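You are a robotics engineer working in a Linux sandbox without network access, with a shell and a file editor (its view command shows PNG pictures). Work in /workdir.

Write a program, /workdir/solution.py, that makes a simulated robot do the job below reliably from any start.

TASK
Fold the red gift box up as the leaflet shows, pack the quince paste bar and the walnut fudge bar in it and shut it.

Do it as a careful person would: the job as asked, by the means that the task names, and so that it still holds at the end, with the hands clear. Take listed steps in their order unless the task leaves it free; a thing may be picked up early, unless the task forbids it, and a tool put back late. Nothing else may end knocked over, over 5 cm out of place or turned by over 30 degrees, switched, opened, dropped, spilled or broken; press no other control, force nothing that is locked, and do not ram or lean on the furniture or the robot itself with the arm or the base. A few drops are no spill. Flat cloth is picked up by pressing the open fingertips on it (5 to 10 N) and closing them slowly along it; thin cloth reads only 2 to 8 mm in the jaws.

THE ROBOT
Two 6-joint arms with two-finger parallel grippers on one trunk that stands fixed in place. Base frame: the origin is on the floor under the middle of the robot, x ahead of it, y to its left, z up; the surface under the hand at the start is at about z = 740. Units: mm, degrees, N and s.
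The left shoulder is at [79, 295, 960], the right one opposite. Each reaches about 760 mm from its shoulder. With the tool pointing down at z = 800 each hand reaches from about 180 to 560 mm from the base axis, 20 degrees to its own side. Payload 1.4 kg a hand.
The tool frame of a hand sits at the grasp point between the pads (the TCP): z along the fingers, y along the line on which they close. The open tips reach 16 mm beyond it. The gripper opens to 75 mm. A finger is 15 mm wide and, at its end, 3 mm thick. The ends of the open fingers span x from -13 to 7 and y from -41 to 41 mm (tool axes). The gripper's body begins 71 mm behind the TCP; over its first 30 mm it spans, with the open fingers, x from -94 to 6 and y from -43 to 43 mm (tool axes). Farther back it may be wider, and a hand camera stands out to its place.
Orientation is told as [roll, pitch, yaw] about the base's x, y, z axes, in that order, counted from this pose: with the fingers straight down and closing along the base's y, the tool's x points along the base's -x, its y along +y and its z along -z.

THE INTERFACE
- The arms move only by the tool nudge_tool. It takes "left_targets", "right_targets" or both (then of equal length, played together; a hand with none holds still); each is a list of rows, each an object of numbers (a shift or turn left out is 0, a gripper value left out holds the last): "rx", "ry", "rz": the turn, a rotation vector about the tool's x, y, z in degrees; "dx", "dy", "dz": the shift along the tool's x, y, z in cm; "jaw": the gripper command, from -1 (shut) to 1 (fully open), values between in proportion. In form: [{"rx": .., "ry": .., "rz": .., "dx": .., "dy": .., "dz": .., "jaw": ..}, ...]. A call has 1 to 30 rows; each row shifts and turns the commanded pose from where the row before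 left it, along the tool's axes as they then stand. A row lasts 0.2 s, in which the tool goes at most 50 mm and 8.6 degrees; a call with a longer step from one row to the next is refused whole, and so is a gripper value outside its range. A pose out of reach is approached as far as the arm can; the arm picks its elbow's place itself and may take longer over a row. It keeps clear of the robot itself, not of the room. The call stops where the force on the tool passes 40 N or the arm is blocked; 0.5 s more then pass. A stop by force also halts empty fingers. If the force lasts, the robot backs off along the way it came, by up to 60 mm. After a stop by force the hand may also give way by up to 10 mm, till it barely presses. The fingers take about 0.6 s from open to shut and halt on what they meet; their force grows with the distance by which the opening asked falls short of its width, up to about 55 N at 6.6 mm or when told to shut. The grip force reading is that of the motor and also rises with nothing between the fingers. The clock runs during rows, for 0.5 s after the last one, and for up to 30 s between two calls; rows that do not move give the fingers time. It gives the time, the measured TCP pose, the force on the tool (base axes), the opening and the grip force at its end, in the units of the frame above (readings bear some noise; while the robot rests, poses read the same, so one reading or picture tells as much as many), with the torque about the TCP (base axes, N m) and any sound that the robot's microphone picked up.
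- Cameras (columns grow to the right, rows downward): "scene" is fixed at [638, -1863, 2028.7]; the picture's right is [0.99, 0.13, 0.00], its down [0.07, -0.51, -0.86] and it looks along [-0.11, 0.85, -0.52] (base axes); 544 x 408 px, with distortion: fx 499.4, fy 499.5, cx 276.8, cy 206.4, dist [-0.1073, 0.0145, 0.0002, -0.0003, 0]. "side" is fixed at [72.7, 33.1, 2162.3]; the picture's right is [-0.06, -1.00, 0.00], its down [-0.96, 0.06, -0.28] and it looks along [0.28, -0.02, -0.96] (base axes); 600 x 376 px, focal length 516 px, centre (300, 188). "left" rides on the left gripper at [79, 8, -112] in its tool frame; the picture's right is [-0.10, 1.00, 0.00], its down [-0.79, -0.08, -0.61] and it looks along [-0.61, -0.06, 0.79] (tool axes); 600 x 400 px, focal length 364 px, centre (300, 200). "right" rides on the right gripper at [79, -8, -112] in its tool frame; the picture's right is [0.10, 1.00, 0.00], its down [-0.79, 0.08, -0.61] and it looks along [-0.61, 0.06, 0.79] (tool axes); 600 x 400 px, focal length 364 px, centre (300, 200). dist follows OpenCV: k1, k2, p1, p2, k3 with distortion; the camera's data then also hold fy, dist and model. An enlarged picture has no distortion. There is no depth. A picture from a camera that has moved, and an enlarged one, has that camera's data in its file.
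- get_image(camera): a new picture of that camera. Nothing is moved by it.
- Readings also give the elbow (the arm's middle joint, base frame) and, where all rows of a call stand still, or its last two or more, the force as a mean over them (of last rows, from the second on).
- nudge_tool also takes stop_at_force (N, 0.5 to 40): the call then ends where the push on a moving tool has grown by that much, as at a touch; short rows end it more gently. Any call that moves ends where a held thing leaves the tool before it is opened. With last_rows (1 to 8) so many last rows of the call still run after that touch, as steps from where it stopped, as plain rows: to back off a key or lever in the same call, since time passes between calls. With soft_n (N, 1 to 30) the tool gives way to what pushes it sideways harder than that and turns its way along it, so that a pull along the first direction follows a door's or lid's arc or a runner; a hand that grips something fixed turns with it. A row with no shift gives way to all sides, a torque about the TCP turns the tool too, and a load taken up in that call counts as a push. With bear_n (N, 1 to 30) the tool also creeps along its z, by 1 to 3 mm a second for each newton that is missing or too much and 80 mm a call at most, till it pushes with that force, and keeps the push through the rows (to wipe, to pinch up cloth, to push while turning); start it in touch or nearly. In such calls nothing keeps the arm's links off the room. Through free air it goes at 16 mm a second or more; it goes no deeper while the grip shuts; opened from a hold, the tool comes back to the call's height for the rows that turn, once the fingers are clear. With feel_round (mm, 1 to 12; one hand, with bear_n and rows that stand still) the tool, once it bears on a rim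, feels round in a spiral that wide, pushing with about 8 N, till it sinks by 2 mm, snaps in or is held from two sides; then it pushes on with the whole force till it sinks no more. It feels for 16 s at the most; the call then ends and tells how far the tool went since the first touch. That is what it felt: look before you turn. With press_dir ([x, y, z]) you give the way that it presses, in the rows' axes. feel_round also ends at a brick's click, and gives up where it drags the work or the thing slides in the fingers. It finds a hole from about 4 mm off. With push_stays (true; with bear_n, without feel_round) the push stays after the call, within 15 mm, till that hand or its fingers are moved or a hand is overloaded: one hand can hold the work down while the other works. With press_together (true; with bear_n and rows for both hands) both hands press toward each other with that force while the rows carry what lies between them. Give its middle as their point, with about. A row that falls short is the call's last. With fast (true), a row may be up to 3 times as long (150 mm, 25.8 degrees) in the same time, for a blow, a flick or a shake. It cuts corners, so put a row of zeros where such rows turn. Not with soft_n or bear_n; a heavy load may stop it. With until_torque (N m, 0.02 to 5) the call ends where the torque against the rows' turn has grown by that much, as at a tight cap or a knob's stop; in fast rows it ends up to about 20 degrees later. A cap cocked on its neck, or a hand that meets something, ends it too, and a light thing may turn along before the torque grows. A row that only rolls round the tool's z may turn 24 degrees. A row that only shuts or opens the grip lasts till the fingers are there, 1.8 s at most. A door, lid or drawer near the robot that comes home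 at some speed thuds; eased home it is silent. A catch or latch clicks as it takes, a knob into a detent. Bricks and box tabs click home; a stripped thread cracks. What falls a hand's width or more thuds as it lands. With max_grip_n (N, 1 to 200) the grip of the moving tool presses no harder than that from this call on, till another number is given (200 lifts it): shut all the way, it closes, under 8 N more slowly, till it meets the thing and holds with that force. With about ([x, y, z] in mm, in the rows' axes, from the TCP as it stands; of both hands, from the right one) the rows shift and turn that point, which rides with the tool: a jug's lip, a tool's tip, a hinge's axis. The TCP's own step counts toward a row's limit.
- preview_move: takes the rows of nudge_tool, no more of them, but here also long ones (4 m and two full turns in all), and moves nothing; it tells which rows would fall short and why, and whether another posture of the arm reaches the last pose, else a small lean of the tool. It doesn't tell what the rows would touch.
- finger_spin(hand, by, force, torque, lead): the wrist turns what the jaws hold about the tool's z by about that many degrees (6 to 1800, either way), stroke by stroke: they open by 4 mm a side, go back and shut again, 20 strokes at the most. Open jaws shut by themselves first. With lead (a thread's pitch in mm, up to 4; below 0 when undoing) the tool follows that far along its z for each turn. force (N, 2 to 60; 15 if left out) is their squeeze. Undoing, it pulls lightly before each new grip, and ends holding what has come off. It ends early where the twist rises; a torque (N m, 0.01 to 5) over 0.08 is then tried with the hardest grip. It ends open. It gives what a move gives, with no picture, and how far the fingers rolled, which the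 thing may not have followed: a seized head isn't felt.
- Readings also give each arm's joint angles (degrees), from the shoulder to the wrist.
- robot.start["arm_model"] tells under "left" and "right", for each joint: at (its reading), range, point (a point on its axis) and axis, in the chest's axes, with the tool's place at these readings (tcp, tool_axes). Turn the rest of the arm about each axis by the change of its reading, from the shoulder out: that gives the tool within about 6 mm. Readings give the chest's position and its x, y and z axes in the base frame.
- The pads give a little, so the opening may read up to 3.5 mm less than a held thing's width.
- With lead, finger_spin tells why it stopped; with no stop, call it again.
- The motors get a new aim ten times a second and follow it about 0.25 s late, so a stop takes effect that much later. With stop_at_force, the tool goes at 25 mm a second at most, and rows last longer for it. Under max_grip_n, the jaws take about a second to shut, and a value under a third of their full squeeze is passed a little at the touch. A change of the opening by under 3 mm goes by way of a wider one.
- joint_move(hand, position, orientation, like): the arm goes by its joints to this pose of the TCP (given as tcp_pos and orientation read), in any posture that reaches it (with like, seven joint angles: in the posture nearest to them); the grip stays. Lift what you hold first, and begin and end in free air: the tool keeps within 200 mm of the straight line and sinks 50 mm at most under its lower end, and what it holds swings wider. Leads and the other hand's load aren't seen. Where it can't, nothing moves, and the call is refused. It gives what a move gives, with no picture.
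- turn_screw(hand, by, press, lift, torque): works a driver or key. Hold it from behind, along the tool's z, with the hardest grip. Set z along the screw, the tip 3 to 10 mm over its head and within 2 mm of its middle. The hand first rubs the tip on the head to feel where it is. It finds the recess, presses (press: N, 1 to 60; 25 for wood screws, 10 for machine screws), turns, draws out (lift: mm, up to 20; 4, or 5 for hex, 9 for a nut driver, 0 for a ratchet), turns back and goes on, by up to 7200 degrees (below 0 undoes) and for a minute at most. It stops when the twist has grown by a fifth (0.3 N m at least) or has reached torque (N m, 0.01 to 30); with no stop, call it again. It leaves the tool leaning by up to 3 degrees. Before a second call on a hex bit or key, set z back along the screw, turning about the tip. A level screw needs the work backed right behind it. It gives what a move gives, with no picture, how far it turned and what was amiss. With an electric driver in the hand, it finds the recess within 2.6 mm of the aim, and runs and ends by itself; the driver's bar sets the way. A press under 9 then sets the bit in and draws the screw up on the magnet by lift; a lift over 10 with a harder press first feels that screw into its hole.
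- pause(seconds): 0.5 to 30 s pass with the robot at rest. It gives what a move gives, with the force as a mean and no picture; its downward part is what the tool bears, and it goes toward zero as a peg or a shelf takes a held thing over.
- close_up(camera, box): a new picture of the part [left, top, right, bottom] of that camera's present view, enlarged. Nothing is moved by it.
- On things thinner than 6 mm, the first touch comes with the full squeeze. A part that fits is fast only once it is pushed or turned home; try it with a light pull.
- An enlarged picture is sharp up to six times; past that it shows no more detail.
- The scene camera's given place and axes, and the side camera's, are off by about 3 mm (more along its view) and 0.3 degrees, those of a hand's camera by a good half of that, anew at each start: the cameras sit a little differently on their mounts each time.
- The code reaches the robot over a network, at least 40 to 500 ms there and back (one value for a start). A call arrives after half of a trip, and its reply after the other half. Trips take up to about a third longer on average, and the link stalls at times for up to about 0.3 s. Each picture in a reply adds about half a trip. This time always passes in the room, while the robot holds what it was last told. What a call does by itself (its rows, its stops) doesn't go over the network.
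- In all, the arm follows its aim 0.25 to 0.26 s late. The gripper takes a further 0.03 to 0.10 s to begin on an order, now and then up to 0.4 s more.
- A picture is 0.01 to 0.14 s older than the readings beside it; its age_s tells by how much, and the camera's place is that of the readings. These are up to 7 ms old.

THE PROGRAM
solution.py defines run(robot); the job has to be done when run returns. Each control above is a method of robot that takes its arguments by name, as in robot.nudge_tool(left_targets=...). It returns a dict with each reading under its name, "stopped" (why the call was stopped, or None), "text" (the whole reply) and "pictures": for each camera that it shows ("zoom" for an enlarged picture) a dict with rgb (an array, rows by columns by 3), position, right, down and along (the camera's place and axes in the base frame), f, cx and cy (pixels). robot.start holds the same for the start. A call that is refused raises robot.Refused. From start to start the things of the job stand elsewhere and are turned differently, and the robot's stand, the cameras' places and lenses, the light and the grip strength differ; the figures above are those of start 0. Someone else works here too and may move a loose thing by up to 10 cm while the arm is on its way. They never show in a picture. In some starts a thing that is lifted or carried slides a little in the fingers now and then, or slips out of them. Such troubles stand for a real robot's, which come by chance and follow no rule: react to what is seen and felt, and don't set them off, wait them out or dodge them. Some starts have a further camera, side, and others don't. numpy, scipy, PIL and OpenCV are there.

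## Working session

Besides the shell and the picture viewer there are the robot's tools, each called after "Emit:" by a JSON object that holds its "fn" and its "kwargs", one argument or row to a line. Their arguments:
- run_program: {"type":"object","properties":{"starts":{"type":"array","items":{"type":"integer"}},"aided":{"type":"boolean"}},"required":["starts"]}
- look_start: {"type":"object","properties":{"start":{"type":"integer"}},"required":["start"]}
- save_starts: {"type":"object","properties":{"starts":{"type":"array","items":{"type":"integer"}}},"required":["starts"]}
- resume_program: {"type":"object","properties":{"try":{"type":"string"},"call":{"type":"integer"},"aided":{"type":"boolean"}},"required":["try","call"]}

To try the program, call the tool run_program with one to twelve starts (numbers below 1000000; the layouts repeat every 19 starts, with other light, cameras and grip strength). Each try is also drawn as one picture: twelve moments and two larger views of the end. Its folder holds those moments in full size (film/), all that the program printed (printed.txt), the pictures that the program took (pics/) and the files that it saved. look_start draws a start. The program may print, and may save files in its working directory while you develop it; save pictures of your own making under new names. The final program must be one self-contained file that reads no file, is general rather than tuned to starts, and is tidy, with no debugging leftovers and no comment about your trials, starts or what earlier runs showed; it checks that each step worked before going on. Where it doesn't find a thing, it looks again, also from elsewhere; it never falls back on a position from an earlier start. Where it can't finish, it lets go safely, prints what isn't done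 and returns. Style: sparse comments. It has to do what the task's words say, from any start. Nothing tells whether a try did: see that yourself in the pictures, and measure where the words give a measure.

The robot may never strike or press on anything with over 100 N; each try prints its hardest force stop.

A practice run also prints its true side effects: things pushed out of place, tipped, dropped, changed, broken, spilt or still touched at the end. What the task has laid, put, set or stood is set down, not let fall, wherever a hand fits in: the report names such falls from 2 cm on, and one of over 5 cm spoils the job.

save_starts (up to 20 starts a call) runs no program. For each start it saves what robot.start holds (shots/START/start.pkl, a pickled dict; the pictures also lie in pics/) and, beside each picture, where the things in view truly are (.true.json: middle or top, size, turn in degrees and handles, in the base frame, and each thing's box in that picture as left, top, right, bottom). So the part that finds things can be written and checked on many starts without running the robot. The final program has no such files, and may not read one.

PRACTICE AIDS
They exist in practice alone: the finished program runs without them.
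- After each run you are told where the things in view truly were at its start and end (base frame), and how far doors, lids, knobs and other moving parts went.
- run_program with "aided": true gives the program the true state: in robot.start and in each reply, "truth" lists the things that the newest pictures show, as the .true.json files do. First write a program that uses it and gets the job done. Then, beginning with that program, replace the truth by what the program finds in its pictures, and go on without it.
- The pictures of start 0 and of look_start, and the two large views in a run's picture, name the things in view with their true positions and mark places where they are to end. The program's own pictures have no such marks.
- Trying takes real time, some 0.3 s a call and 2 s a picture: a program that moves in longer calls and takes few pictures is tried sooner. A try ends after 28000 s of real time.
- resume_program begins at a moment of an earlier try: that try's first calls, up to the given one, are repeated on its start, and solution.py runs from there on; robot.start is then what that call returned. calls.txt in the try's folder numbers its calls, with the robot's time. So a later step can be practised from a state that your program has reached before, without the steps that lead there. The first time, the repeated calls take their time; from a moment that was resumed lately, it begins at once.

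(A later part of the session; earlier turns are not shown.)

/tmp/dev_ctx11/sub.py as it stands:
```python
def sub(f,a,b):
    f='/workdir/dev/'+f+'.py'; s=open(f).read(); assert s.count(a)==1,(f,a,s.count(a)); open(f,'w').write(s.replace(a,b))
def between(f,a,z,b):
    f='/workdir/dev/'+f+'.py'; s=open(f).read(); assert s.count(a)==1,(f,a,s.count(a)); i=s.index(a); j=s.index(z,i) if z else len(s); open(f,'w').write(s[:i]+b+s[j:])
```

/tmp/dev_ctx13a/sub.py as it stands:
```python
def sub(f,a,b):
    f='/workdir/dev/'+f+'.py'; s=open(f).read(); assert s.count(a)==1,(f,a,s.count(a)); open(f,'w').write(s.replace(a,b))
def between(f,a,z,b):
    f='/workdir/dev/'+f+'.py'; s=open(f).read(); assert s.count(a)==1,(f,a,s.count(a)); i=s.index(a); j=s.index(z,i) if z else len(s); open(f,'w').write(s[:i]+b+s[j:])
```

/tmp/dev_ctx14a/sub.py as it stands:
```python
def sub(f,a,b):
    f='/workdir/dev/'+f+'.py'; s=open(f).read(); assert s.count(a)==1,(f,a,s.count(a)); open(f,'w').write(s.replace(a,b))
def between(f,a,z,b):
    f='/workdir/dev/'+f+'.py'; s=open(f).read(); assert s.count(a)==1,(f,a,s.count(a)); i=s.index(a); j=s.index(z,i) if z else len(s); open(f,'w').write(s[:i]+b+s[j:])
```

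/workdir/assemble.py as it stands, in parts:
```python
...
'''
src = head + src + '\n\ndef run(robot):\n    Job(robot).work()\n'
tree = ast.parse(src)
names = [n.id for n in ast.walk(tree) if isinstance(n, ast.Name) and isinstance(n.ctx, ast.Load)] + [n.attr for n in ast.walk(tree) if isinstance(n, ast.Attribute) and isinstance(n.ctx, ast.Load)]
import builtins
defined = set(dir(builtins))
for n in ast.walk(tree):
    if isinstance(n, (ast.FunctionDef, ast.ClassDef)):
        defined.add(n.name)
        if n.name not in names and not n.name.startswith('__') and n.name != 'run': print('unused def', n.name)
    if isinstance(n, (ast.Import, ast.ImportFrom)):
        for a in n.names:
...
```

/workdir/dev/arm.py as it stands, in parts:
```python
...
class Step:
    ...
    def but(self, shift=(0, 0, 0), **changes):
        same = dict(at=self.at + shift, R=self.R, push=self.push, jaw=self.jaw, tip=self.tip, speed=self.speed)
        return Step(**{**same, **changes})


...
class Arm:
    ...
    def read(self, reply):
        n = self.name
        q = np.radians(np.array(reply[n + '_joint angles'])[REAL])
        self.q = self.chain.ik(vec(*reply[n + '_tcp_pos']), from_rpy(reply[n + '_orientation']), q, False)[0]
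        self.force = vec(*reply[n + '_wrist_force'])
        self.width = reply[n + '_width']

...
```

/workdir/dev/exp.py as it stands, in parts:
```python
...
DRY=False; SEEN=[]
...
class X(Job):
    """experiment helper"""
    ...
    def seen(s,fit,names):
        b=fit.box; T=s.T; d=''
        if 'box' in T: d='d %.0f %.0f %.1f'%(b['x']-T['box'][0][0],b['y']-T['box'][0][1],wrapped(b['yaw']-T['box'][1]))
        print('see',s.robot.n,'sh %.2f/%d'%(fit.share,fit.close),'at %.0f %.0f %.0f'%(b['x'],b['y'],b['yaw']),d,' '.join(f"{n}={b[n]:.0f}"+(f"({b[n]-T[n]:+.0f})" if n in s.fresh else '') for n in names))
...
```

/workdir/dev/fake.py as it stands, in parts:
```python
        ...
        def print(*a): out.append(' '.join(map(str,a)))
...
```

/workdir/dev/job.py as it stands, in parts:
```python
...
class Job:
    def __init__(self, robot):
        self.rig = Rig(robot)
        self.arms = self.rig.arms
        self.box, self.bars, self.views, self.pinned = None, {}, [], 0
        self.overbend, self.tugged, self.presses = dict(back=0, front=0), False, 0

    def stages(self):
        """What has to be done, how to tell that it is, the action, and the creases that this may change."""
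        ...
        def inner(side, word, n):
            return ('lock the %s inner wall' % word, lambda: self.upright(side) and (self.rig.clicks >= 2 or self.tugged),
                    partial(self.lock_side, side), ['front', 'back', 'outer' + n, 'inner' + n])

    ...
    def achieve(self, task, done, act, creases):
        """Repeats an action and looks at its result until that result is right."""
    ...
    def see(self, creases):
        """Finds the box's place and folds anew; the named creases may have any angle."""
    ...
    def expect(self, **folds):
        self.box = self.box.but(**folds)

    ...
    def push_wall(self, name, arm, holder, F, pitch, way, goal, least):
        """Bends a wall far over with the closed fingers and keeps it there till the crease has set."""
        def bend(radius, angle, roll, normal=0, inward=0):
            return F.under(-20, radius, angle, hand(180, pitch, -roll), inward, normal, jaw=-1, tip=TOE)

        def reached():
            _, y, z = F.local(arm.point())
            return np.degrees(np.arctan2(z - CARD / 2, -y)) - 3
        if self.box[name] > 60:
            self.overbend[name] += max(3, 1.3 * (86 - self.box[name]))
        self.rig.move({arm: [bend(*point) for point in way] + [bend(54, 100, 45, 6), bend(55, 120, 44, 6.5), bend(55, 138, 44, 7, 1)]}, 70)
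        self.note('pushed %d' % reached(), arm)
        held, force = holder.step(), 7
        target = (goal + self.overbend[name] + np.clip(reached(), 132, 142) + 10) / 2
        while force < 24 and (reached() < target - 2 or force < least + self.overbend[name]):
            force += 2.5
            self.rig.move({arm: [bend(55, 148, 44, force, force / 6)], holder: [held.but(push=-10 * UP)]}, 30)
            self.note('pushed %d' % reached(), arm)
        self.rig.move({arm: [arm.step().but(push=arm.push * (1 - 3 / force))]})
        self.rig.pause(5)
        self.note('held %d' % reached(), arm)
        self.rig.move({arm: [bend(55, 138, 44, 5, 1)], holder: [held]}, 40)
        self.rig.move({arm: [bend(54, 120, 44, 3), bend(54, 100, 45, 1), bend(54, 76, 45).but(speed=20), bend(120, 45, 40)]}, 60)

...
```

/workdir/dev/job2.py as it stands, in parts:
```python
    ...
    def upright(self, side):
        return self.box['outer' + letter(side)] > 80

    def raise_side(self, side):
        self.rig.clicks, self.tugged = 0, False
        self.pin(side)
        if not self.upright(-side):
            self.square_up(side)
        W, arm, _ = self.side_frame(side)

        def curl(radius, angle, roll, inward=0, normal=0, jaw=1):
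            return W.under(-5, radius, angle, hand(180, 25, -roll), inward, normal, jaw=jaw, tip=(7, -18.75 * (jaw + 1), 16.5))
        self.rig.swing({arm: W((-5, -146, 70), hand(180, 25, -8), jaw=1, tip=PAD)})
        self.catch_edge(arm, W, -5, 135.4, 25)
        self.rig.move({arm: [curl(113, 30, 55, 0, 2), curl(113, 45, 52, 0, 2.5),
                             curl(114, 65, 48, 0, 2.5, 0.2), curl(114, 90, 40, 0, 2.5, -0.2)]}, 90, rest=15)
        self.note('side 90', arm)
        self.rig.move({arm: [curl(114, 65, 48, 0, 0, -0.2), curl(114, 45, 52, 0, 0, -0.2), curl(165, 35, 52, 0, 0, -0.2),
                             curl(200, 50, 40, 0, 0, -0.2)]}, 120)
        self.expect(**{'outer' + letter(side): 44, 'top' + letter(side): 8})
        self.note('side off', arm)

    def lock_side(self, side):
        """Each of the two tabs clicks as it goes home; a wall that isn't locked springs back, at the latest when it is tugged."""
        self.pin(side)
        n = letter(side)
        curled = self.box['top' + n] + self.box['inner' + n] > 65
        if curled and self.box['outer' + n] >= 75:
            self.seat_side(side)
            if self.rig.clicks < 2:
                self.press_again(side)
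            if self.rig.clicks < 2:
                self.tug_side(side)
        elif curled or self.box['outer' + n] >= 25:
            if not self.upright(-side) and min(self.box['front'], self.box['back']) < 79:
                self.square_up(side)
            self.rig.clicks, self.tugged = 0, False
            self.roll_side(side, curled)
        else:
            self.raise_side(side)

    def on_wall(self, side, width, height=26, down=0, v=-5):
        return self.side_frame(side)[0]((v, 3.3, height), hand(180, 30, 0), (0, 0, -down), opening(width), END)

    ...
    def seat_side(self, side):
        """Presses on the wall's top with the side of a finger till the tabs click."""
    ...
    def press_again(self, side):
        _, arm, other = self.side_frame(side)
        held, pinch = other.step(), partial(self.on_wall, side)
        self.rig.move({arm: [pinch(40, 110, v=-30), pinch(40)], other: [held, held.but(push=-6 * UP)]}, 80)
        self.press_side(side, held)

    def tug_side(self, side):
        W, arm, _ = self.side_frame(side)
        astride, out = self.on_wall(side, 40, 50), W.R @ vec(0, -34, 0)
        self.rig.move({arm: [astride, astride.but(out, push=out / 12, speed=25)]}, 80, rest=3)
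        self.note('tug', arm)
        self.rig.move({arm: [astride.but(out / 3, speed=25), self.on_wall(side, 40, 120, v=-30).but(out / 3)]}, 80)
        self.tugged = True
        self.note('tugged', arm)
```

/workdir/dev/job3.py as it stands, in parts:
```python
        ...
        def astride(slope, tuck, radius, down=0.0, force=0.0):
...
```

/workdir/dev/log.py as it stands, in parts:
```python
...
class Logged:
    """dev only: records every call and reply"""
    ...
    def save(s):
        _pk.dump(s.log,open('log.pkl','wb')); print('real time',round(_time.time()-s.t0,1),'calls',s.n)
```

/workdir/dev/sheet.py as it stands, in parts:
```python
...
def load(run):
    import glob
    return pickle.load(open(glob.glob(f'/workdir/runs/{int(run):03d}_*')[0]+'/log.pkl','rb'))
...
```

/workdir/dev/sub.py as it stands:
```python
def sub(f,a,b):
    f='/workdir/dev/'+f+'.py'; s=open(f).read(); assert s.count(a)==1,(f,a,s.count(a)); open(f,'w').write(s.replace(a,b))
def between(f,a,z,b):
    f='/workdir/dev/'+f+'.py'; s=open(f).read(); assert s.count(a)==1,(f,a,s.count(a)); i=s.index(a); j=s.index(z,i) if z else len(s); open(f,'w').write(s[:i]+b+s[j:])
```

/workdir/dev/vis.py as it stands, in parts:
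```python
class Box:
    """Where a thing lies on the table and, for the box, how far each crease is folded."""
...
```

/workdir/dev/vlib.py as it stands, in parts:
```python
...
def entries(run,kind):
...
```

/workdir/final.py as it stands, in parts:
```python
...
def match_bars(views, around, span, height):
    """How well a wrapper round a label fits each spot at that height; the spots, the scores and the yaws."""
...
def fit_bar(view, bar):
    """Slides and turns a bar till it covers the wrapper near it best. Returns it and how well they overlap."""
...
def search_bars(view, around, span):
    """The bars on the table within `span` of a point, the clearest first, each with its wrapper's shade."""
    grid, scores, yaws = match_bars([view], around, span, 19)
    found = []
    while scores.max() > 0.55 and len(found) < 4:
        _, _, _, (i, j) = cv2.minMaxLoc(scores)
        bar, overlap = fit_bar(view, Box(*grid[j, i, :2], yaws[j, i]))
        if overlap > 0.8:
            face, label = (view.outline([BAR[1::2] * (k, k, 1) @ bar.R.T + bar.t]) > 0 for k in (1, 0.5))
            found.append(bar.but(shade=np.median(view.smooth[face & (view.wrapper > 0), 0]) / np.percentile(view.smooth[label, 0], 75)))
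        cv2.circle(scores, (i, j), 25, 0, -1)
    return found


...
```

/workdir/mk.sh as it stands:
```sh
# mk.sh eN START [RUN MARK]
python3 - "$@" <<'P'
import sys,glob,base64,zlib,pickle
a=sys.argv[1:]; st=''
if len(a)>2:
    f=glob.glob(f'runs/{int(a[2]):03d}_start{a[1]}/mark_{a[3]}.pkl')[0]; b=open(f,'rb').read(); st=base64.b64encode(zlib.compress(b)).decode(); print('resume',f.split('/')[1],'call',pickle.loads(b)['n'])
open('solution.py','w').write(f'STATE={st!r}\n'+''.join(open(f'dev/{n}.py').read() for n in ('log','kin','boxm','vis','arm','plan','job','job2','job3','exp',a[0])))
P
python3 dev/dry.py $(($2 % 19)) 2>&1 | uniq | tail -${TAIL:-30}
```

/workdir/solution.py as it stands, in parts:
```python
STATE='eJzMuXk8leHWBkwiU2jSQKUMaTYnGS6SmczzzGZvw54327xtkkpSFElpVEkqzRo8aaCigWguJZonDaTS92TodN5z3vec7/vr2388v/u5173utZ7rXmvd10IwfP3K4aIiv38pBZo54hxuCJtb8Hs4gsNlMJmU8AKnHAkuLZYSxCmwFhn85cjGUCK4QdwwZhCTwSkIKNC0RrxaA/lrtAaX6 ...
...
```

Emit:
{"fn": "resume_program", "kwargs": {
  "try": "098_start104",
  "call": 326,
  "aided": true
}}

```text
start 104: the program ran to its end; ended at 699 s after 21 calls; force stops 1, the hardest at 40 N; side effects: gift box is still touched; picture: runs/099_start104/film.png
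truly, at the start (base frame, mm): red gift box middle [361.0, 122.0, 741.0], turned -64.0 degrees; quince paste bar middle [380.0, 521.0, 749.0], turned 173.0 degrees; red gift box inside top [365.0, 123.0, 743.0], turned -64.0 degrees; walnut fudge bar middle [328.0, -154.0, 749.0], turned -80.0 degrees; red gift box front wall middle [284.0, 84.0, 741.0], turned to 0.0 degrees (shut 90.0, open 0.0); red gift box right front ear middle [332.0, -13.0, 741.0], turned to -0.0 degrees (shut 90.0, open 0.0); red gift box left back ear middle [391.0, 257.0, 741.0], turned to 0.0 degrees (shut 90.0, open 0.0); red gift box left inner wall middle [278.0, 295.0, 741.0], turned to 0.0 degrees (shut 90.0, open 0.0); red gift box left wall top middle [293.0, 263.0, 741.0], turned to 0.0 degrees (shut 90.0, open 0.0); red gift box left lid wing middle [472.0, 287.0, 741.0], turned to 0.0 degrees (shut 90.0, open 0.0); red gift box left outer wall middle [309.0, 230.0, 741.0], turned to -0.0 degrees (shut 90.0, open 0.0); red gift box right outer wall middle [414.0, 13.0, 741.0], turned to -0.0 degrees (shut 90.0, open 0.0); red gift box right wall top middle [430.0, -20.0, 741.0], turned to 0.0 degrees (shut 90.0, open 0.0); red gift box left front ear middle [237.0, 182.0, 741.0], turned to -0.0 degrees (shut 90.0, open 0.0); red gift box back wall middle [439.0, 159.0, 741.0], turned to -0.0 degrees (shut 90.0, open 0.0); red gift box right inner wall middle [445.0, -51.0, 741.0], turned to 0.0 degrees (shut 90.0, open 0.0)
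truly, at the end (base frame, mm): red gift box middle [442.0, -7.0, 741.0], turned -95.0 degrees; quince paste bar middle [380.0, 521.0, 749.0], turned 173.0 degrees; red gift box inside top [446.0, -7.0, 743.0], turned -95.0 degrees; walnut fudge bar middle [327.0, -381.0, 749.0], turned 161.0 degrees; red gift box right front ear middle [401.0, -89.0, 775.0], turned to 87.4 degrees (shut 90.0, open 0.0); red gift box front wall middle [385.0, -2.0, 774.0], turned to 84.9 degrees (shut 90.0, open 0.0); red gift box right back ear middle [464.0, -93.0, 772.0], turned to 93.3 degrees (shut 90.0, open 0.0); red gift box back wall middle [495.0, -11.0, 774.0], turned to 91.2 degrees (shut 90.0, open 0.0); red gift box right outer wall middle [431.0, -127.0, 742.0], turned to 0.2 degrees (shut 90.0, open 0.0); red gift box right wall top middle [428.0, -163.0, 742.0], turned to -0.2 degrees (shut 90.0, open 0.0); red gift box lid middle [504.0, -12.0, 858.0], turned to -11.7 degrees (shut 90.0, open 0.0); red gift box left front ear middle [416.0, 88.0, 775.0], turned to 72.5 degrees (shut 90.0, open 0.0); red gift box left back ear middle [479.0, 78.0, 772.0], turned to 83.6 degrees (shut 90.0, open 0.0); red gift box right lid wing middle [495.0, -113.0, 858.0], turned to 0.1 degrees (shut 90.0, open 0.0); red gift box right inner wall middle [425.0, -198.0, 742.0], turned to -0.1 degrees (shut 90.0, open 0.0); red gift box left outer wall middle [452.0, 112.0, 751.0], turned to 17.1 degrees (shut 90.0, open 0.0)
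truly, parts that move: red gift box front wall turns from 90 (shut) to 0 (open) degrees: 0 at the start, 0 to 144.6 on the way, 84.9 at the end; red gift box right front ear turns from 90 (shut) to 0 (open) degrees: -0 at the start, -22.5 to 150.3 on the way, 87.4 at the end; red gift box left back ear turns from 90 (shut) to 0 (open) degrees: 0 at the start, -71.3 to 144.9 on the way, 83.6 at the end; red gift box left inner wall turns from 90 (shut) to 0 (open) degrees: 0 at the start, -0.7 to 110.2 on the way, 50.9 at the end; red gift box left wall top turns from 90 (shut) to 0 (open) degrees: 0 at the start, -0.8 to 97.6 on the way, 43.1 at the end; red gift box left lid wing turns from 90 (shut) to 0 (open) degrees: 0 at the start, -0.1 to 0.3 on the way, 0.2 at the end; red gift box left outer wall turns from 90 (shut) to 0 (open) degrees: -0 at the start, -0 to 90.4 on the way, 17.1 at the end; red gift box right outer wall turns from 90 (shut) to 0 (open) degrees: -0 at the start, -0 to 3.7 on the way, 0.2 at the end
seat l 327 tip (-90 -30 58) err (1 2 6) F (-3 -4 16) w0.1 | front=85 fearR=88 bearL=90 innerL=64 topL=96 outerL=90 fearL=90 back=86 bearR=94 box 437,-7,741 -93 0
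seated l 328 tip (-120 -33 116) err (2 4 2) F (1 0 -2) w0.1 | front=85 fearR=88 bearL=84 innerL=61 topL=55 outerL=52 fearL=86 back=86 bearR=93 box 437,-7,741 -93 0
home l 330 tip (-93 -10 30) err (1 -8 -4) F (0 0 4) w1.8 | front=92 fearR=88 bearL=96 innerL=71 topL=60 outerL=16 fearL=87 back=87 bearR=93 box 441,-9,741 -95 0
light l 332 tip (-93 -16 31) err (2 -3 -1) F (1 2 0) w2.7 | front=85 fearR=88 bearL=84 innerL=64 topL=54 outerL=17 fearL=87 back=87 bearR=93 box 441,-9,741 -95 0
down l 333 tip (-93 -20 19) err (1 1 7) F (-2 -3 19) w2.9 | front=88 fearR=88 bearL=84 innerL=64 topL=54 outerL=16 fearL=88 back=91 bearR=93 box 441,-9,741 -95 0
light l 336 tip (-92 -25 24) err (2 6 6) F (1 1 0) w2.8 | front=85 fearR=88 bearL=84 innerL=61 topL=51 outerL=17 fearL=88 back=91 bearR=93 box 442,-7,742 -95 0
down l 337 tip (-93 -25 -2) err (4 7 28) F (1 1 11) w2.7 | front=92 fearR=88 bearL=84 innerL=61 topL=51 outerL=14 fearL=87 back=91 bearR=93 box 441,-7,741 -95 0
light l 340 tip (-92 -23 27) err (2 4 3) F (-1 0 0) w2.8 | front=85 fearR=88 bearL=84 innerL=58 topL=49 outerL=17 fearL=88 back=91 bearR=93 box 442,-7,741 -95 0
down l 341 tip (-93 -25 4) err (3 6 22) F (1 -2 19) w3.0 | front=93 fearR=88 bearL=84 innerL=58 topL=49 outerL=14 fearL=88 back=92 bearR=93 box 442,-7,741 -95 0
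rolled l 343 tip (-90 -45 112) err (2 2 -2) F (-1 0 -2) w39.6 | front=86 fearR=88 bearL=84 innerL=54 outerL=17 fearL=88 back=91 lid=-12 bearR=93 box 442,-7,741 -95 0
tug l 344 tip (-135 -23 44) err (11 2 6) F (3 4 -2) w39.6 | front=86 fearR=88 bearL=84 innerL=44 topL=36 outerL=9 fearL=59 back=91 bearR=93 box 442,-7,741 -95 0
tugged l 345 tip (-102 -46 119) err (3 1 1) F (-1 -1 -2) w39.6 | front=85 fearR=88 bearL=84 innerL=51 topL=43 fearL=72 back=91 lid=-12 bearR=93 box 442,-7,741 -95 0
see 347 sh 0.62/166 at 439 1 -94 d -3 8 1.2 front=86(+1) back=91(+0) outerL=34(+17) innerL=14
real time 84.3 calls 347
```

```bash
cd /workdir; cat > /tmp/ed.py <<'E'
import sys; sys.path.insert(0,'/workdir/dev')
from sub import *
sub('job',"self.overbend, self.tugged, self.presses = dict(back=0, front=0), False, 0","self.overbend, self.remedies, self.presses = dict(back=0, front=0), 0, 0")
sub('job',"(self.rig.clicks >= 2 or self.tugged)","(self.rig.clicks >= 2 or self.remedies == 3)")
s=open('/workdir/dev/job2.py').read().replace('self.rig.clicks, self.tugged = 0, False','self.rig.clicks = self.remedies = 0').replace("        self.tugged = True\n",""); open('/workdir/dev/job2.py','w').write(s)
sub('job2',"""        if curled and self.box['outer' + n] >= 75:
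            self.seat_side(side)
            if self.rig.clicks < 2:
                self.press_again(side)
            if self.rig.clicks < 2:
                self.tug_side(side)
""","""        if curled and self.upright(side):
            (self.seat_side, self.press_again, self.tug_side)[self.remedies](side)
            self.remedies += 1
""")
sub('job2',"[astride, astride.but(out, push","[self.on_wall(side, 40, 110, v=-30), astride, astride.but(out, push")
E
python3 /tmp/ed.py
cat > dev/e41.py <<'E'
def go(robot):
    s=X(robot); s.remedies=0; C=['front','back','outerL','innerL']
    if DRY: s.expect(outerL=90,topL=80,innerL=100)
    s.see(C)
    if s.upright(-1): s.remedies=1
    s.past=[p for p in s.past if p!='lock the left inner wall']; s.achieve(*s.stages()[0])
    s.press_again(-1); s.see(C); s.tug_side(-1); s.see(C)
E
HIT=1 sh mk.sh e41 104 98 raise_right_outer_wall
```

```text
resume 098_start104 call 326
call 330 press_side:1550/press_again touch l/bearL/fing@2 l/topL/fing@2 l/innerL/fing@2 l/fearL/fing@3 l/outerL/fing@3
call 335 tug_side:1591/go touch l/outerL/fing@2 l/topL/fing@2 l/innerL/fing@3
sim time 25.699999999999953
```

Emit:
{"fn": "resume_program", "kwargs": {
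  "try": "098_start104",
  "call": 326,
  "aided": true
}}

```text
start 104: the program ran to its end; ended at 716 s after 29 calls; force stops 1, the hardest at 40 N; side effects: none; picture: runs/100_start104/film.png
truly, at the start (base frame, mm): red gift box middle [361.0, 122.0, 741.0], turned -64.0 degrees; quince paste bar middle [380.0, 521.0, 749.0], turned 173.0 degrees; red gift box inside top [365.0, 123.0, 743.0], turned -64.0 degrees; walnut fudge bar middle [328.0, -154.0, 749.0], turned -80.0 degrees; red gift box front wall middle [284.0, 84.0, 741.0], turned to 0.0 degrees (shut 90.0, open 0.0); red gift box right front ear middle [332.0, -13.0, 741.0], turned to -0.0 degrees (shut 90.0, open 0.0); red gift box left back ear middle [391.0, 257.0, 741.0], turned to 0.0 degrees (shut 90.0, open 0.0); red gift box left inner wall middle [278.0, 295.0, 741.0], turned to 0.0 degrees (shut 90.0, open 0.0); red gift box left wall top middle [293.0, 263.0, 741.0], turned to 0.0 degrees (shut 90.0, open 0.0); red gift box left lid wing middle [472.0, 287.0, 741.0], turned to 0.0 degrees (shut 90.0, open 0.0); red gift box left outer wall middle [309.0, 230.0, 741.0], turned to -0.0 degrees (shut 90.0, open 0.0); red gift box right outer wall middle [414.0, 13.0, 741.0], turned to -0.0 degrees (shut 90.0, open 0.0); red gift box right wall top middle [430.0, -20.0, 741.0], turned to 0.0 degrees (shut 90.0, open 0.0); red gift box left front ear middle [237.0, 182.0, 741.0], turned to -0.0 degrees (shut 90.0, open 0.0); red gift box back wall middle [439.0, 159.0, 741.0], turned to -0.0 degrees (shut 90.0, open 0.0); red gift box right inner wall middle [445.0, -51.0, 741.0], turned to 0.0 degrees (shut 90.0, open 0.0)
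truly, at the end (base frame, mm): red gift box middle [435.0, 19.0, 741.0], turned -95.0 degrees; quince paste bar middle [380.0, 521.0, 749.0], turned 173.0 degrees; red gift box inside top [439.0, 18.0, 743.0], turned -95.0 degrees; walnut fudge bar middle [327.0, -381.0, 749.0], turned 161.0 degrees; red gift box left lid wing middle [515.0, 113.0, 857.0], turned to 0.2 degrees (shut 90.0, open 0.0); red gift box right lid wing middle [499.0, -88.0, 857.0], turned to 0.1 degrees (shut 90.0, open 0.0); red gift box left wall top middle [442.0, 103.0, 807.0], turned to 81.1 degrees (shut 90.0, open 0.0); red gift box tuck flap middle [529.0, 11.0, 935.0], turned to -0.8 degrees (shut 90.0, open 0.0); red gift box left front ear middle [409.0, 106.0, 775.0], turned to 89.5 degrees (shut 90.0, open 0.0); red gift box left outer wall middle [442.0, 107.0, 774.0], turned to 89.6 degrees (shut 90.0, open 0.0); red gift box left inner wall middle [442.0, 100.0, 776.0], turned to 98.9 degrees (shut 90.0, open 0.0); red gift box lid middle [507.0, 13.0, 857.0], turned to -11.6 degrees (shut 90.0, open 0.0); red gift box right front ear middle [395.0, -65.0, 775.0], turned to 87.4 degrees (shut 90.0, open 0.0); red gift box right inner wall middle [420.0, -173.0, 742.0], turned to -0.2 degrees (shut 90.0, open 0.0); red gift box left back ear middle [474.0, 101.0, 774.0], turned to 89.5 degrees (shut 90.0, open 0.0); red gift box right wall top middle [423.0, -138.0, 742.0], turned to -0.2 degrees (shut 90.0, open 0.0)
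truly, parts that move: red gift box front wall turns from 90 (shut) to 0 (open) degrees: 0 at the start, 0 to 85.2 on the way, 84.8 at the end; red gift box right front ear turns from 90 (shut) to 0 (open) degrees: -0 at the start, -0 to 87.6 on the way, 87.4 at the end; red gift box left back ear turns from 90 (shut) to 0 (open) degrees: 0 at the start, 0 to 89.8 on the way, 89.5 at the end; red gift box left inner wall turns from 90 (shut) to 0 (open) degrees: 0 at the start, 0 to 111.3 on the way, 98.9 at the end; red gift box left wall top turns from 90 (shut) to 0 (open) degrees: 0 at the start, 0 to 81.1 on the way, 81.1 at the end; red gift box left lid wing turns from 90 (shut) to 0 (open) degrees: 0 at the start, 0 to 0.2 on the way, 0.2 at the end; red gift box left outer wall turns from 90 (shut) to 0 (open) degrees: -0 at the start, -0 to 90.3 on the way, 89.6 at the end; red gift box right outer wall turns from 90 (shut) to 0 (open) degrees: -0 at the start, -0 to 0.4 on the way, 0.3 at the end
see 328 sh 0.75/141 at 435 -0 -91 d -2 7 2.3 front=85(-0) back=87(+0) outerL=90(+0) innerL=100(-9)
MARK lock_left_inner_wall 328 t 651.1 real 6
home l 330 tip (-93 -15 22) err (3 3 4) F (-1 -2 3) w8.8 | front=85 fearR=88 bearL=90 innerL=111 topL=69 outerL=90 fearL=90 back=86 bearR=93 box 438,-6,741 -93 0
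light l 332 tip (-92 -16 24) err (2 4 6) F (-1 0 0) w10.1 | front=85 fearR=88 bearL=90 innerL=110 topL=69 outerL=90 fearL=90 back=86 bearR=93 box 438,-6,742 -93 0
Starting over: stopped in row 6 (left hand): the force on the tool passed its limit at 40 N (the readings are from after the stop); the commanded pose is now the measured one
see 344 sh 0.90/807 at 432 2 -91 d -4 7 1.5 front=85(+0) back=86 outerL=91(+1) innerL=100(+1)
home l 346 tip (-94 -12 25) err (-3 1 1) F (-1 -2 2) w8.7 | front=85 fearR=87 bearL=90 innerL=99 topL=81 outerL=90 fearL=90 back=86 lid=-12 tuck=-0.8 bearR=93 box 436,-10,742 -92 0
rolled l 347 tip (-98 -36 110) err (2 0 0) F (-1 0 -2) w40.5 | front=85 fearR=87 bearL=90 innerL=99 topL=81 outerL=90 fearL=90 back=86 lid=-12 tuck=-0.8 bearR=93 box 436,-10,741 -92 0
see 350 sh 0.89/803 at 432 -3 -91 d -4 7 1.3 front=85 back=86 outerL=91(+1) innerL=100(+1)
tug l 351 tip (-109 -17 43) err (12 2 7) F (3 3 0) w40.2 | front=85 fearR=87 bearL=90 innerL=99 topL=81 outerL=90 fearL=90 back=86 lid=-12 tuck=-0.8 bearR=93 box 435,18,741 -95 0
tugged l 352 tip (-75 -40 119) err (3 2 1) F (-2 -1 -2) w40.2 | front=85 fearR=87 bearL=90 innerL=99 topL=81 outerL=90 fearL=90 back=86 lid=-12 tuck=-0.8 bearR=93 box 435,19,741 -95 0
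see 355 sh 0.88/775 at 431 26 -93 d -4 7 1.7 front=85 back=86 outerL=91(+1) innerL=100(+1)
real time 106.5 calls 355
```

```bash
cd /workdir; sed -n 4,30p runs/098_start104/printed.txt | cut -c1-120; sed -n 62,92p runs/098_start104/printed.txt | cut -c1-190; for s in 85 78 87 97 106; do echo $s; awk '/MARK raise_back/,/MARK raise_front/' runs/098_start$s/printed.txt | grep "^held\|^see" | cut -c1-190; done
```

```text
MARK clear_walnut_fudge_bar_away 63 t 113.9 real 115
bar 66 walnut moved 8 at 325 -147 101 ([328.0, -154.0, 749.0], -80.0)
over bar r 68 tip (228 -151 33) err (-2 1 -1) F (0 -2 0) w74.9 |  box 361,122,741 -64 0
bar 72 walnut moved 103 at 325 -147 102 ([328.0, -154.0, 749.0], -80.0)
== lean right 2 [ 273. -186. 1005.]
bar 76 walnut moved 3 at 325 -147 101 ([328.0, -154.0, 749.0], -80.0)
over bar r 78 tip (228 -149 34) err (-1 -1 -2) F (0 -4 0) w74.9 |  box 361,122,741 -64 0
bar 82 walnut moved 104 at 325 -147 102 ([328.0, -154.0, 749.0], -80.0)
== lean right 2 [ 273. -186. 1005.]
bar 86 walnut moved 4 at 325 -147 101 ([328.0, -154.0, 749.0], -80.0)
over bar r 88 tip (228 -152 33) err (-2 2 -1) F (0 -1 -2) w74.9 |  box 361,122,741 -64 0
bar 92 walnut moved 110 at 324 -147 104 ([328.0, -154.0, 749.0], -80.0)
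== lean right 2 [ 272. -186. 1005.]
bar 96 walnut moved 8 at 324 -150 102 ([328.0, -154.0, 749.0], -80.0)
over bar r 99 tip (231 -153 34) err (-3 1 -2) F (0 -1 -2) w74.9 |  box 361,122,741 -64 0
bar 103 walnut moved 104 at 325 -146 102 ([328.0, -154.0, 749.0], -80.0)
== lean right 2 [ 271. -188. 1005.]
bar 107 walnut moved 4 at 325 -147 101 ([328.0, -154.0, 749.0], -80.0)
over bar r 109 tip (227 -151 35) err (-1 1 -3) F (0 -1 -2) w74.9 |  box 361,122,741 -64 0
bar 113 walnut moved 101 at 324 -147 101 ([328.0, -154.0, 749.0], -80.0)
== lean right 2 [ 272. -186. 1005.]
bar 117 walnut moved 4 at 323 -148 102 ([328.0, -154.0, 749.0], -80.0)
over bar r 120 tip (228 -154 33) err (-2 1 -1) F (0 0 -1) w74.9 |  box 361,122,741 -64 0
gripped r 122 tip (229 -154 6) err (-3 1 1) F (0 -1 4) w51.5 |  box 361,122,741 -64 0
down r 125 tip (434 -253 8) err (4 5 -1) F (-1 0 8) w51.5 |  box 361,122,741 -64 0
bar 127 walnut moved 3 at 332 -381 -17 ([327.0, -381.0, 749.0], 161.0)
see 131 sh 0.87/518 at 355 129 -63 d -6 7 1.0 
MARK raise_back_wall 153 t 247.8 real 256
glance 156 21 gain 2379 of 86242
hold r 157 tip (-39 -67 -2) err (5 1 1) F (-2 -4 27) w0.0 |  box 409,-35,742 -12 0
engaged l 159 tip (-39 284 -1) err (0 2 -1) F (-3 5 4) w75.1 |  box 409,-35,742 -12 0
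scoop up l 160 tip (-39 279 49) err (0 -4 -1) F (0 8 -2) w75.1 | back=5 lid=9 tuck=4 box 409,-35,742 -12 0
scoop l 161 tip (-39 300 24) err (-1 0 2) F (-1 0 1) w75.1 | tuck=1.1 box 409,-35,742 -12 0
engaged l 163 tip (-40 284 -1) err (0 2 -1) F (-2 6 0) w75.1 | tuck=1.1 box 409,-35,742 -12 0
under l 164 tip (-38 268 35) err (-1 -5 0) F (-2 0 0) w75.1 | front=3 outerL=0.5 back=4 lid=4 tuck=1.4 box 409,-35,745 -12 3
whole l 166 tip (-39 172 238) err (1 3 -3) F (0 1 -3) w75.1 | front=36 outerL=4 outerR=4 back=12 lid=10 tuck=2.5 box 407,-45,773 -12 36
hold r 170 tip (-23 -1 -2) err (-4 -3 2) F (-4 -7 23) w0.0 | front=13 outerL=0.7 outerR=0.7 back=13 lid=10 tuck=3 box 400,-39,741 -14 0
curl top l 171 tip (-33 24 212) err (4 5 -1) F (-5 4 -2) w75.1 | front=13 outerL=0.7 outerR=0.7 back=92 lid=10 tuck=4 box 401,-39,741 -14 0
curl off l 172 tip (-36 179 25) err (0 2 2) F (-1 -2 2) w0.0 | front=13 outerL=0.7 outerR=0.7 back=42 lid=0.8 tuck=1.4 box 401,-39,741 -14 0
pushed 137 l 173 tip (-26 25 34) err (7 0 5) F (-6 5 6) w0.0 | front=13 bearL=-1.4 back=135 lid=-2.9 bearR=-1.4 box 401,-39,741 -14 0
pushed 141 l 174 tip (-26 22 31) err (7 -3 0) F (-5 7 11) w0.0 | front=13 bearL=-8 back=139 lid=-8 bearR=-8 box 401,-39,741 -14 0
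pushed 144 l 175 tip (-26 21 29) err (7 -2 2) F (-5 8 14) w0.0 | front=13 bearL=-12 back=141 lid=-10 tuck=-2.8 bearR=-12 box 401,-39,741 -14 0
pushed 146 l 176 tip (-26 20 28) err (7 -1 4) F (-4 8 15) w0.0 | front=13 bearL=-16 back=142 lid=-11 tuck=-3 bearR=-16 box 401,-39,741 -14 0
pushed 147 l 177 tip (-26 20 27) err (8 0 5) F (-4 7 18) w0.0 | front=13 bearL=-18 back=143 lid=-12 tuck=-4 bearR=-18 box 401,-39,741 -14 0
held 147 l 179 tip (-26 19 27) err (7 0 5) F (-5 8 17) w0.0 | front=13 bearL=-21 back=144 lid=-13 tuck=-4 bearR=-21 box 401,-39,741 -14 0
back off l 182 tip (-26 152 83) err (1 -1 2) F (0 -1 -3) w0.0 | front=13 bearL=-9 back=84 tuck=-1.3 bearR=-9 box 400,-39,741 -14 0
see 186 sh 0.88/621 at 397 -33 -13 d -3 6 1.4 back=84(+0) front=12(-1) lid=-1(-1) bearL=-9(-0) bearR=-8(+1)
glance 189 60 gain 2725 of 182043
pushed 135 l 192 tip (-33 14 39) err (6 3 0) F (-4 5 8) w0.4 | front=13 bearL=-11 back=139 lid=-5 tuck=-1.3 bearR=-11 box 402,-37,741 -14 0
pushed 141 l 193 tip (-33 12 34) err (6 -1 -2) F (-5 5 12) w0.4 | front=13 bearL=-19 back=144 lid=-10 tuck=-3 bearR=-19 box 402,-37,741 -14 0
pushed 142 l 194 tip (-33 11 33) err (6 0 -1) F (-5 6 14) w0.4 | front=13 bearL=-23 back=145 lid=-12 tuck=-4 bearR=-23 box 402,-37,741 -14 0
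pushed 144 l 195 tip (-33 10 31) err (7 1 1) F (-2 7 15) w0.4 | front=13 bearL=-27 back=146 lid=-13 tuck=-4 bearR=-27 box 402,-37,741 -14 0
pushed 146 l 196 tip (-33 9 29) err (7 2 2) F (-3 7 18) w0.4 | front=13 bearL=-29 back=148 lid=-15 tuck=-5 bearR=-29 box 402,-37,741 -14 0
pushed 149 l 197 tip (-34 7 27) err (7 3 5) F (-4 7 20) w0.4 | front=13 bearL=-39 back=150 lid=-18 tuck=-5 bearR=-39 box 402,-37,741 -14 0
pushed 157 l 198 tip (-34 4 20) err (8 7 11) F (-1 6 16) w0.4 | front=13 bearL=-66 back=158 lid=-27 tuck=-2.7 bearR=-66 box 402,-37,741 -14 0
held 157 l 200 tip (-33 4 20) err (7 6 11) F (-2 5 14) w0.4 | front=13 bearL=-71 back=159 lid=-28 tuck=-1.8 bearR=-71 box 402,-37,741 -14 0
back off l 203 tip (-30 143 83) err (3 -1 2) F (-1 0 -2) w0.4 | front=13 bearL=-40 back=94 lid=-11 tuck=-1.1 bearR=-40 box 402,-36,741 -13 0
see 207 sh 0.88/654 at 399 -30 -12 d -3 6 1.2 back=95(+0) front=12(-1) lid=-12(-1) bearL=-40(-0) bearR=-39(+0)
85
held 147 l 123 tip (-29 17 27) err (5 0 5) F (-3 8 16) w0.0 | bearL=-26 front=13 back=146 lid=-13 tuck=-4 bearR=-26 box 417,-41,741 -13 0
see 130 sh 0.82/586 at 412 -34 -11 d -4 7 1.6 back=86(+0) front=12(-1) lid=-1(-1) bearL=-12(-0) bearR=-9
78
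held 147 r 96 tip (28 12 26) err (-9 -3 6) F (6 9 15) w0.0 | bearR=-28 back=147 lid=-12 tuck=-4 front=13 bearL=-28 box 448,39,741 -170 0
see 103 sh 0.86/607 at 446 40 -169 d -2 1 1.1 back=86(+0) front=11(-2) lid=-1(-1) bearL=-13 bearR=-14(-1)
87
held 144 l 111 tip (-30 12 28) err (9 -4 4) F (-5 10 16) w0.0 | front=13 bearR=-29 back=147 bearL=-29 lid=-14 tuck=-4 box 417,-42,741 -12 0
see 118 sh 0.77/554 at 414 -43 -12 d -2 -1 -0.1 back=87(+0) front=12(+0) lid=-1(-0) bearL=-13(+0) bearR=-13
97
held 145 r 96 tip (28 16 26) err (-7 -7 6) F (7 12 18) w0.1 | front=12 bearR=-28 back=147 lid=-12 tuck=-4 bearL=-28 box 447,41,741 -169 0
see 103 sh 0.86/601 at 447 39 -169 d -0 -2 -0.0 back=87(+0) front=9(-3) lid=0(-1) bearL=-14 bearR=-14(-0)
106
held 147 l 116 tip (-29 11 26) err (7 -3 6) F (-3 9 16) w0.1 | bearL=-34 back=148 front=13 lid=-16 bearR=-34 box 427,-36,741 -13 0
see 123 sh 0.87/633 at 421 -38 -13 d -5 -2 0.1 back=88(+1) front=12(-1) lid=-6(-2) bearL=-17(-0) bearR=-16
```

```bash
cd /workdir; cat dev/vlib.py | head -40; cat > /tmp/b.py <<'E'
import pickle,numpy as np
from PIL import Image
S=pickle.load(open('/workdir/runs/098_start104/seen.pkl','rb'))
B=[s for s in S if s['kind']=='bar']
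print([(s['n'],s['names']) for s in B][:8])
Image.fromarray(np.hstack([s['views'][0]['rgb'] for s in B[:2]])).save('/tmp/b.png')
E
python3 /tmp/b.py; grep -h "^bar" runs/09[48]*/printed.txt | awk '$5>60' | cut -c1-100 | wc -l;  grep -H "^bar" runs/09[048]*/printed.txt | awk '$5>60' | cut -c1-130
```

```text
"""vision test on recorded views: vt.py RUN.. """
exec(open('dev/show.py').read().split("if __name__")[0])
def entries(run,kind):
    f=glob.glob(f'runs/{run}*/seen.pkl')[0]; st=pickle.load(open(f.replace('seen','log'),'rb'))[0][2]
    if 'left' not in st['pictures'] or 'arm_model' not in st: st=pickle.load(open(sorted(glob.glob('runs/*_start%s/log.pkl'%f.split('start')[1].split('/')[0]))[0],'rb'))[0][2]
    arms={h:Arm(h,st) for h in ('left','right')}
    for e in pickle.load(open(f,'rb')):
        if e['kind']!=kind: continue
        for h,a in arms.items(): a.cal=e['cal'][h]; a.width,a.q=e['hands'][h][2:]
        V=[mkview(d) for d in e['views']]
        for v,d in zip(V,e['views']): v.cover(arms['left'].solids()+arms['right'].solids()); v.arm=arms[v.name]; v.q=d['q']; v.side=d['side']
        yield e,V
def report(run,e,fit,t):
    b,T=fit.box,truebox(e)
    print(run,e['n'],'%.1fs'%t,'sh %.2f/%d'%(fit.share,fit.close),'d %.0f %.0f %.1f'%(b['x']-T['x'],b['y']-T['y'],wrapped(b['yaw']-T['yaw'])),
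      ' '.join(f"{n}={b[n]:.0f}"+(f"({b[n]-T[n]:+.0f})" if n in e['fresh'] else '')+('!!' if n in e['fresh'] and abs(b[n]-T[n])>5 else '') for n in e['names']))
[(66, 'walnut fudge bar'), (69, 'walnut fudge bar'), (72, 'walnut fudge bar'), (76, 'walnut fudge bar'), (79, 'walnut fudge bar'), (82, 'walnut fudge bar'), (86, 'walnut fudge bar'), (89, 'walnut fudge bar')]
9
runs/094_start59/printed.txt:bar 252 quince moved 203 at 564 502 15 ([569.0, 495.0, 749.0], 15.0)
runs/094_start63/printed.txt:bar 249 quince moved 94 at 608 404 84 ([607.0, 389.0, 749.0], -96.0)
runs/098_start104/printed.txt:bar 72 walnut moved 103 at 325 -147 102 ([328.0, -154.0, 749.0], -80.0)
runs/098_start104/printed.txt:bar 82 walnut moved 104 at 325 -147 102 ([328.0, -154.0, 749.0], -80.0)
runs/098_start104/printed.txt:bar 92 walnut moved 110 at 324 -147 104 ([328.0, -154.0, 749.0], -80.0)
runs/098_start104/printed.txt:bar 103 walnut moved 104 at 325 -146 102 ([328.0, -154.0, 749.0], -80.0)
runs/098_start104/printed.txt:bar 113 walnut moved 101 at 324 -147 101 ([328.0, -154.0, 749.0], -80.0)
runs/098_start106/printed.txt:bar 56 walnut moved 139 at 365 -153 68 ([360.0, -147.0, 749.0], 84.0)
runs/098_start85/printed.txt:bar 44 walnut moved 178 at 331 -223 102 ([333.0, -230.0, 749.0], -80.0)
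```

View /tmp/b.png

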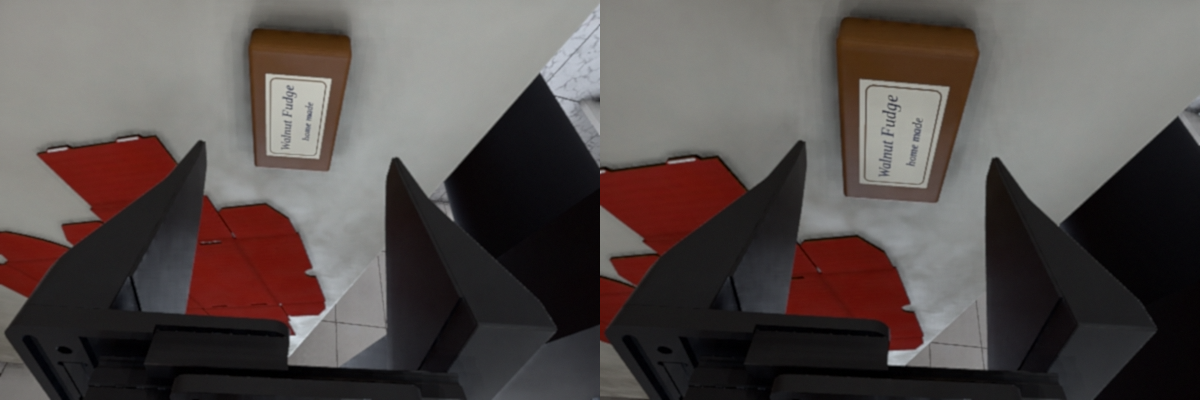

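```bash
cd /workdir; cat > /tmp/c.py <<'E'
exec(open('dev/vlib.py').read())
import os
for d in sorted(glob.glob('runs/09[48]*')):
    run=os.path.basename(d); out=[]
    try:
      for e,V in entries(run,'bar'):
        T=e['T'].get(e['names']); v=V[0]
        b=e['bars'][e['names']][2]; around=(b['x'],b['y'])
        grid,scores,yaws=match_bars([v],around,110,19)
        _,_,_,(i,j)=cv2.minMaxLoc(scores); bar,ov=fit_bar(v,Box(*grid[j,i,:2],yaws[j,i]))
        out.append('%s%d:%.2f/%.2f'%(e['names'][0],e['n'],scores.max(),ov))
        if run=='098_start104' and e['n']==69: 
            from PIL import Image; Image.fromarray(np.uint8(np.clip(v.wrapper*255,0,255))).save('/tmp/b.png')
    except Exception as x: out.append(repr(x))
    print(run,*out[:9])
E
python3 /tmp/c.py
```

```text
094_start57 w36:0.88/0.93 w39:0.80/0.93 w46:0.90/0.95 q265:0.86/0.94 q269:0.86/0.96 w285:0.89/0.94 w288:0.82/0.95
094_start58 w33:0.92/0.94 w36:0.86/0.95 w49:0.91/0.94 w52:0.81/0.92 w59:0.93/0.96 q282:0.95/0.99 q285:0.91/0.98 w300:0.94/0.96 w303:0.87/0.94
094_start59 q33:0.96/0.96 q36:0.90/0.97 q43:0.97/0.98 q246:0.96/0.98 q249:0.36/0.86 q252:0.84/0.97 q255:0.93/0.98 q258:0.87/0.98 w273:0.90/0.95
094_start63 w33:0.90/0.95 w36:0.80/0.94 w43:0.91/0.95 q245:0.83/0.96 q249:0.86/0.95 q251:0.88/0.96 q254:0.90/0.98 w269:0.91/0.94 w272:0.87/0.95
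094_start64 w33:0.90/0.97 w36:0.89/0.97 w43:0.93/0.98 q244:0.93/0.98 q247:0.85/0.98 w262:0.89/0.98 w265:0.86/0.99
094_start65 q244:0.93/0.98 q247:0.86/0.98 w263:0.93/0.97 w266:0.85/0.97
094_start66 w37:0.90/0.96 w40:0.85/0.96 w47:0.93/0.97
094_start68 q40:0.91/0.89 q43:0.85/0.89 w59:0.95/0.95 w62:0.86/0.96 w69:0.92/0.98
094_start71 q36:0.95/0.97 q39:0.92/0.98 q46:0.97/0.98 w52:0.89/0.94 w55:0.88/0.93 w62:0.88/0.98 q258:0.93/0.98 q261:0.90/0.98 w276:0.91/0.97
098_start104 w66:0.57/0.89 w69:0.48/0.88 w72:0.92/0.93 w76:0.60/0.88 w79:0.47/0.87 w82:0.93/0.93 w86:0.59/0.92 w89:0.48/0.86 w92:0.93/0.93
098_start106 q37:0.92/0.94 q40:0.87/0.96 q47:0.95/0.98 w53:0.92/0.95 w56:0.62/0.92 w59:0.89/0.95 w61:0.84/0.96 w68:0.93/0.96 q287:0.95/0.99
098_start78 q34:0.97/0.97 q37:0.91/0.97 q44:0.96/0.98 q263:0.96/0.98 q266:0.92/0.99 w281:0.90/0.95 w284:0.81/0.96
098_start85 w38:0.89/0.94 w41:0.34/0.96 w44:0.90/0.94 w47:0.84/0.94 w50:0.78/0.93 w57:0.92/0.96 q269:0.92/0.97 q272:0.84/0.97 w287:0.90/0.96
098_start87 q37:0.91/0.90 q40:0.85/0.90 q47:0.94/0.97 w53:0.94/0.96 w56:0.84/0.96 w63:0.94/0.98 q253:0.95/0.98 q256:0.90/0.98 w271:0.94/0.97
098_start97 q34:0.93/0.97 q37:0.87/0.97 q44:0.96/0.98 q238:0.94/0.98 q241:0.87/0.98 w256:0.91/0.96 w259:0.84/0.97 w276:0.89/0.96 w279:0.80/0.96
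```

View /tmp/b.png

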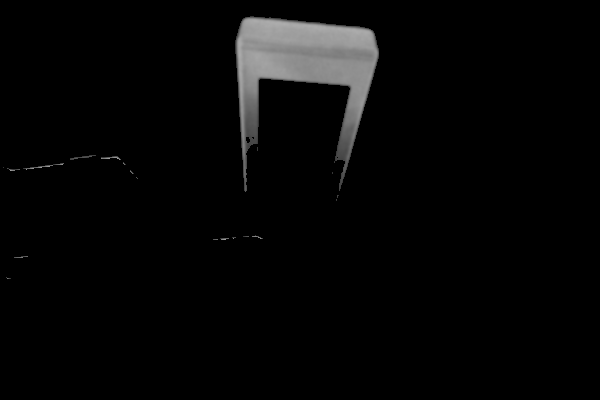

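```bash
cd /workdir; cat > /tmp/ed.py <<'E'
import sys; sys.path.insert(0,'/workdir/dev')
from sub import *
sub('vis',"while scores.max() > 0.55 and","while scores.max() > (0.55 if span > 110 else 0.43) and")
sub('job',"force < least + self.overbend[name]):","force < least + max(0, self.overbend[name] - 3)):")
sub('exp',"""def run(robot):
    robot=Logged(robot)
""","""def run(robot):
    robot=Logged(robot)
    if not DRY and not STATE:
        import builtins
        out=open('dev.txt','w')
        def pr(*a):
            builtins.print(*a,file=out,flush=True)
            if str(a[0]).startswith(('Start','Stop','The box','== NOT')): builtins.print(' '.join(map(str,a))[:90])
        globals()['print']=pr
""")
E
python3 /tmp/ed.py; python3 assemble.py; sh mk.sh e30 5 | tail -2; df -h /workdir | tail -1
```

```text
1768 lines, longest 157
== lean right 2 [ 295. -170. 1005.]
sim time 665.7000000000072
/dev/vda        252G  4.0G   78G   5% /
```

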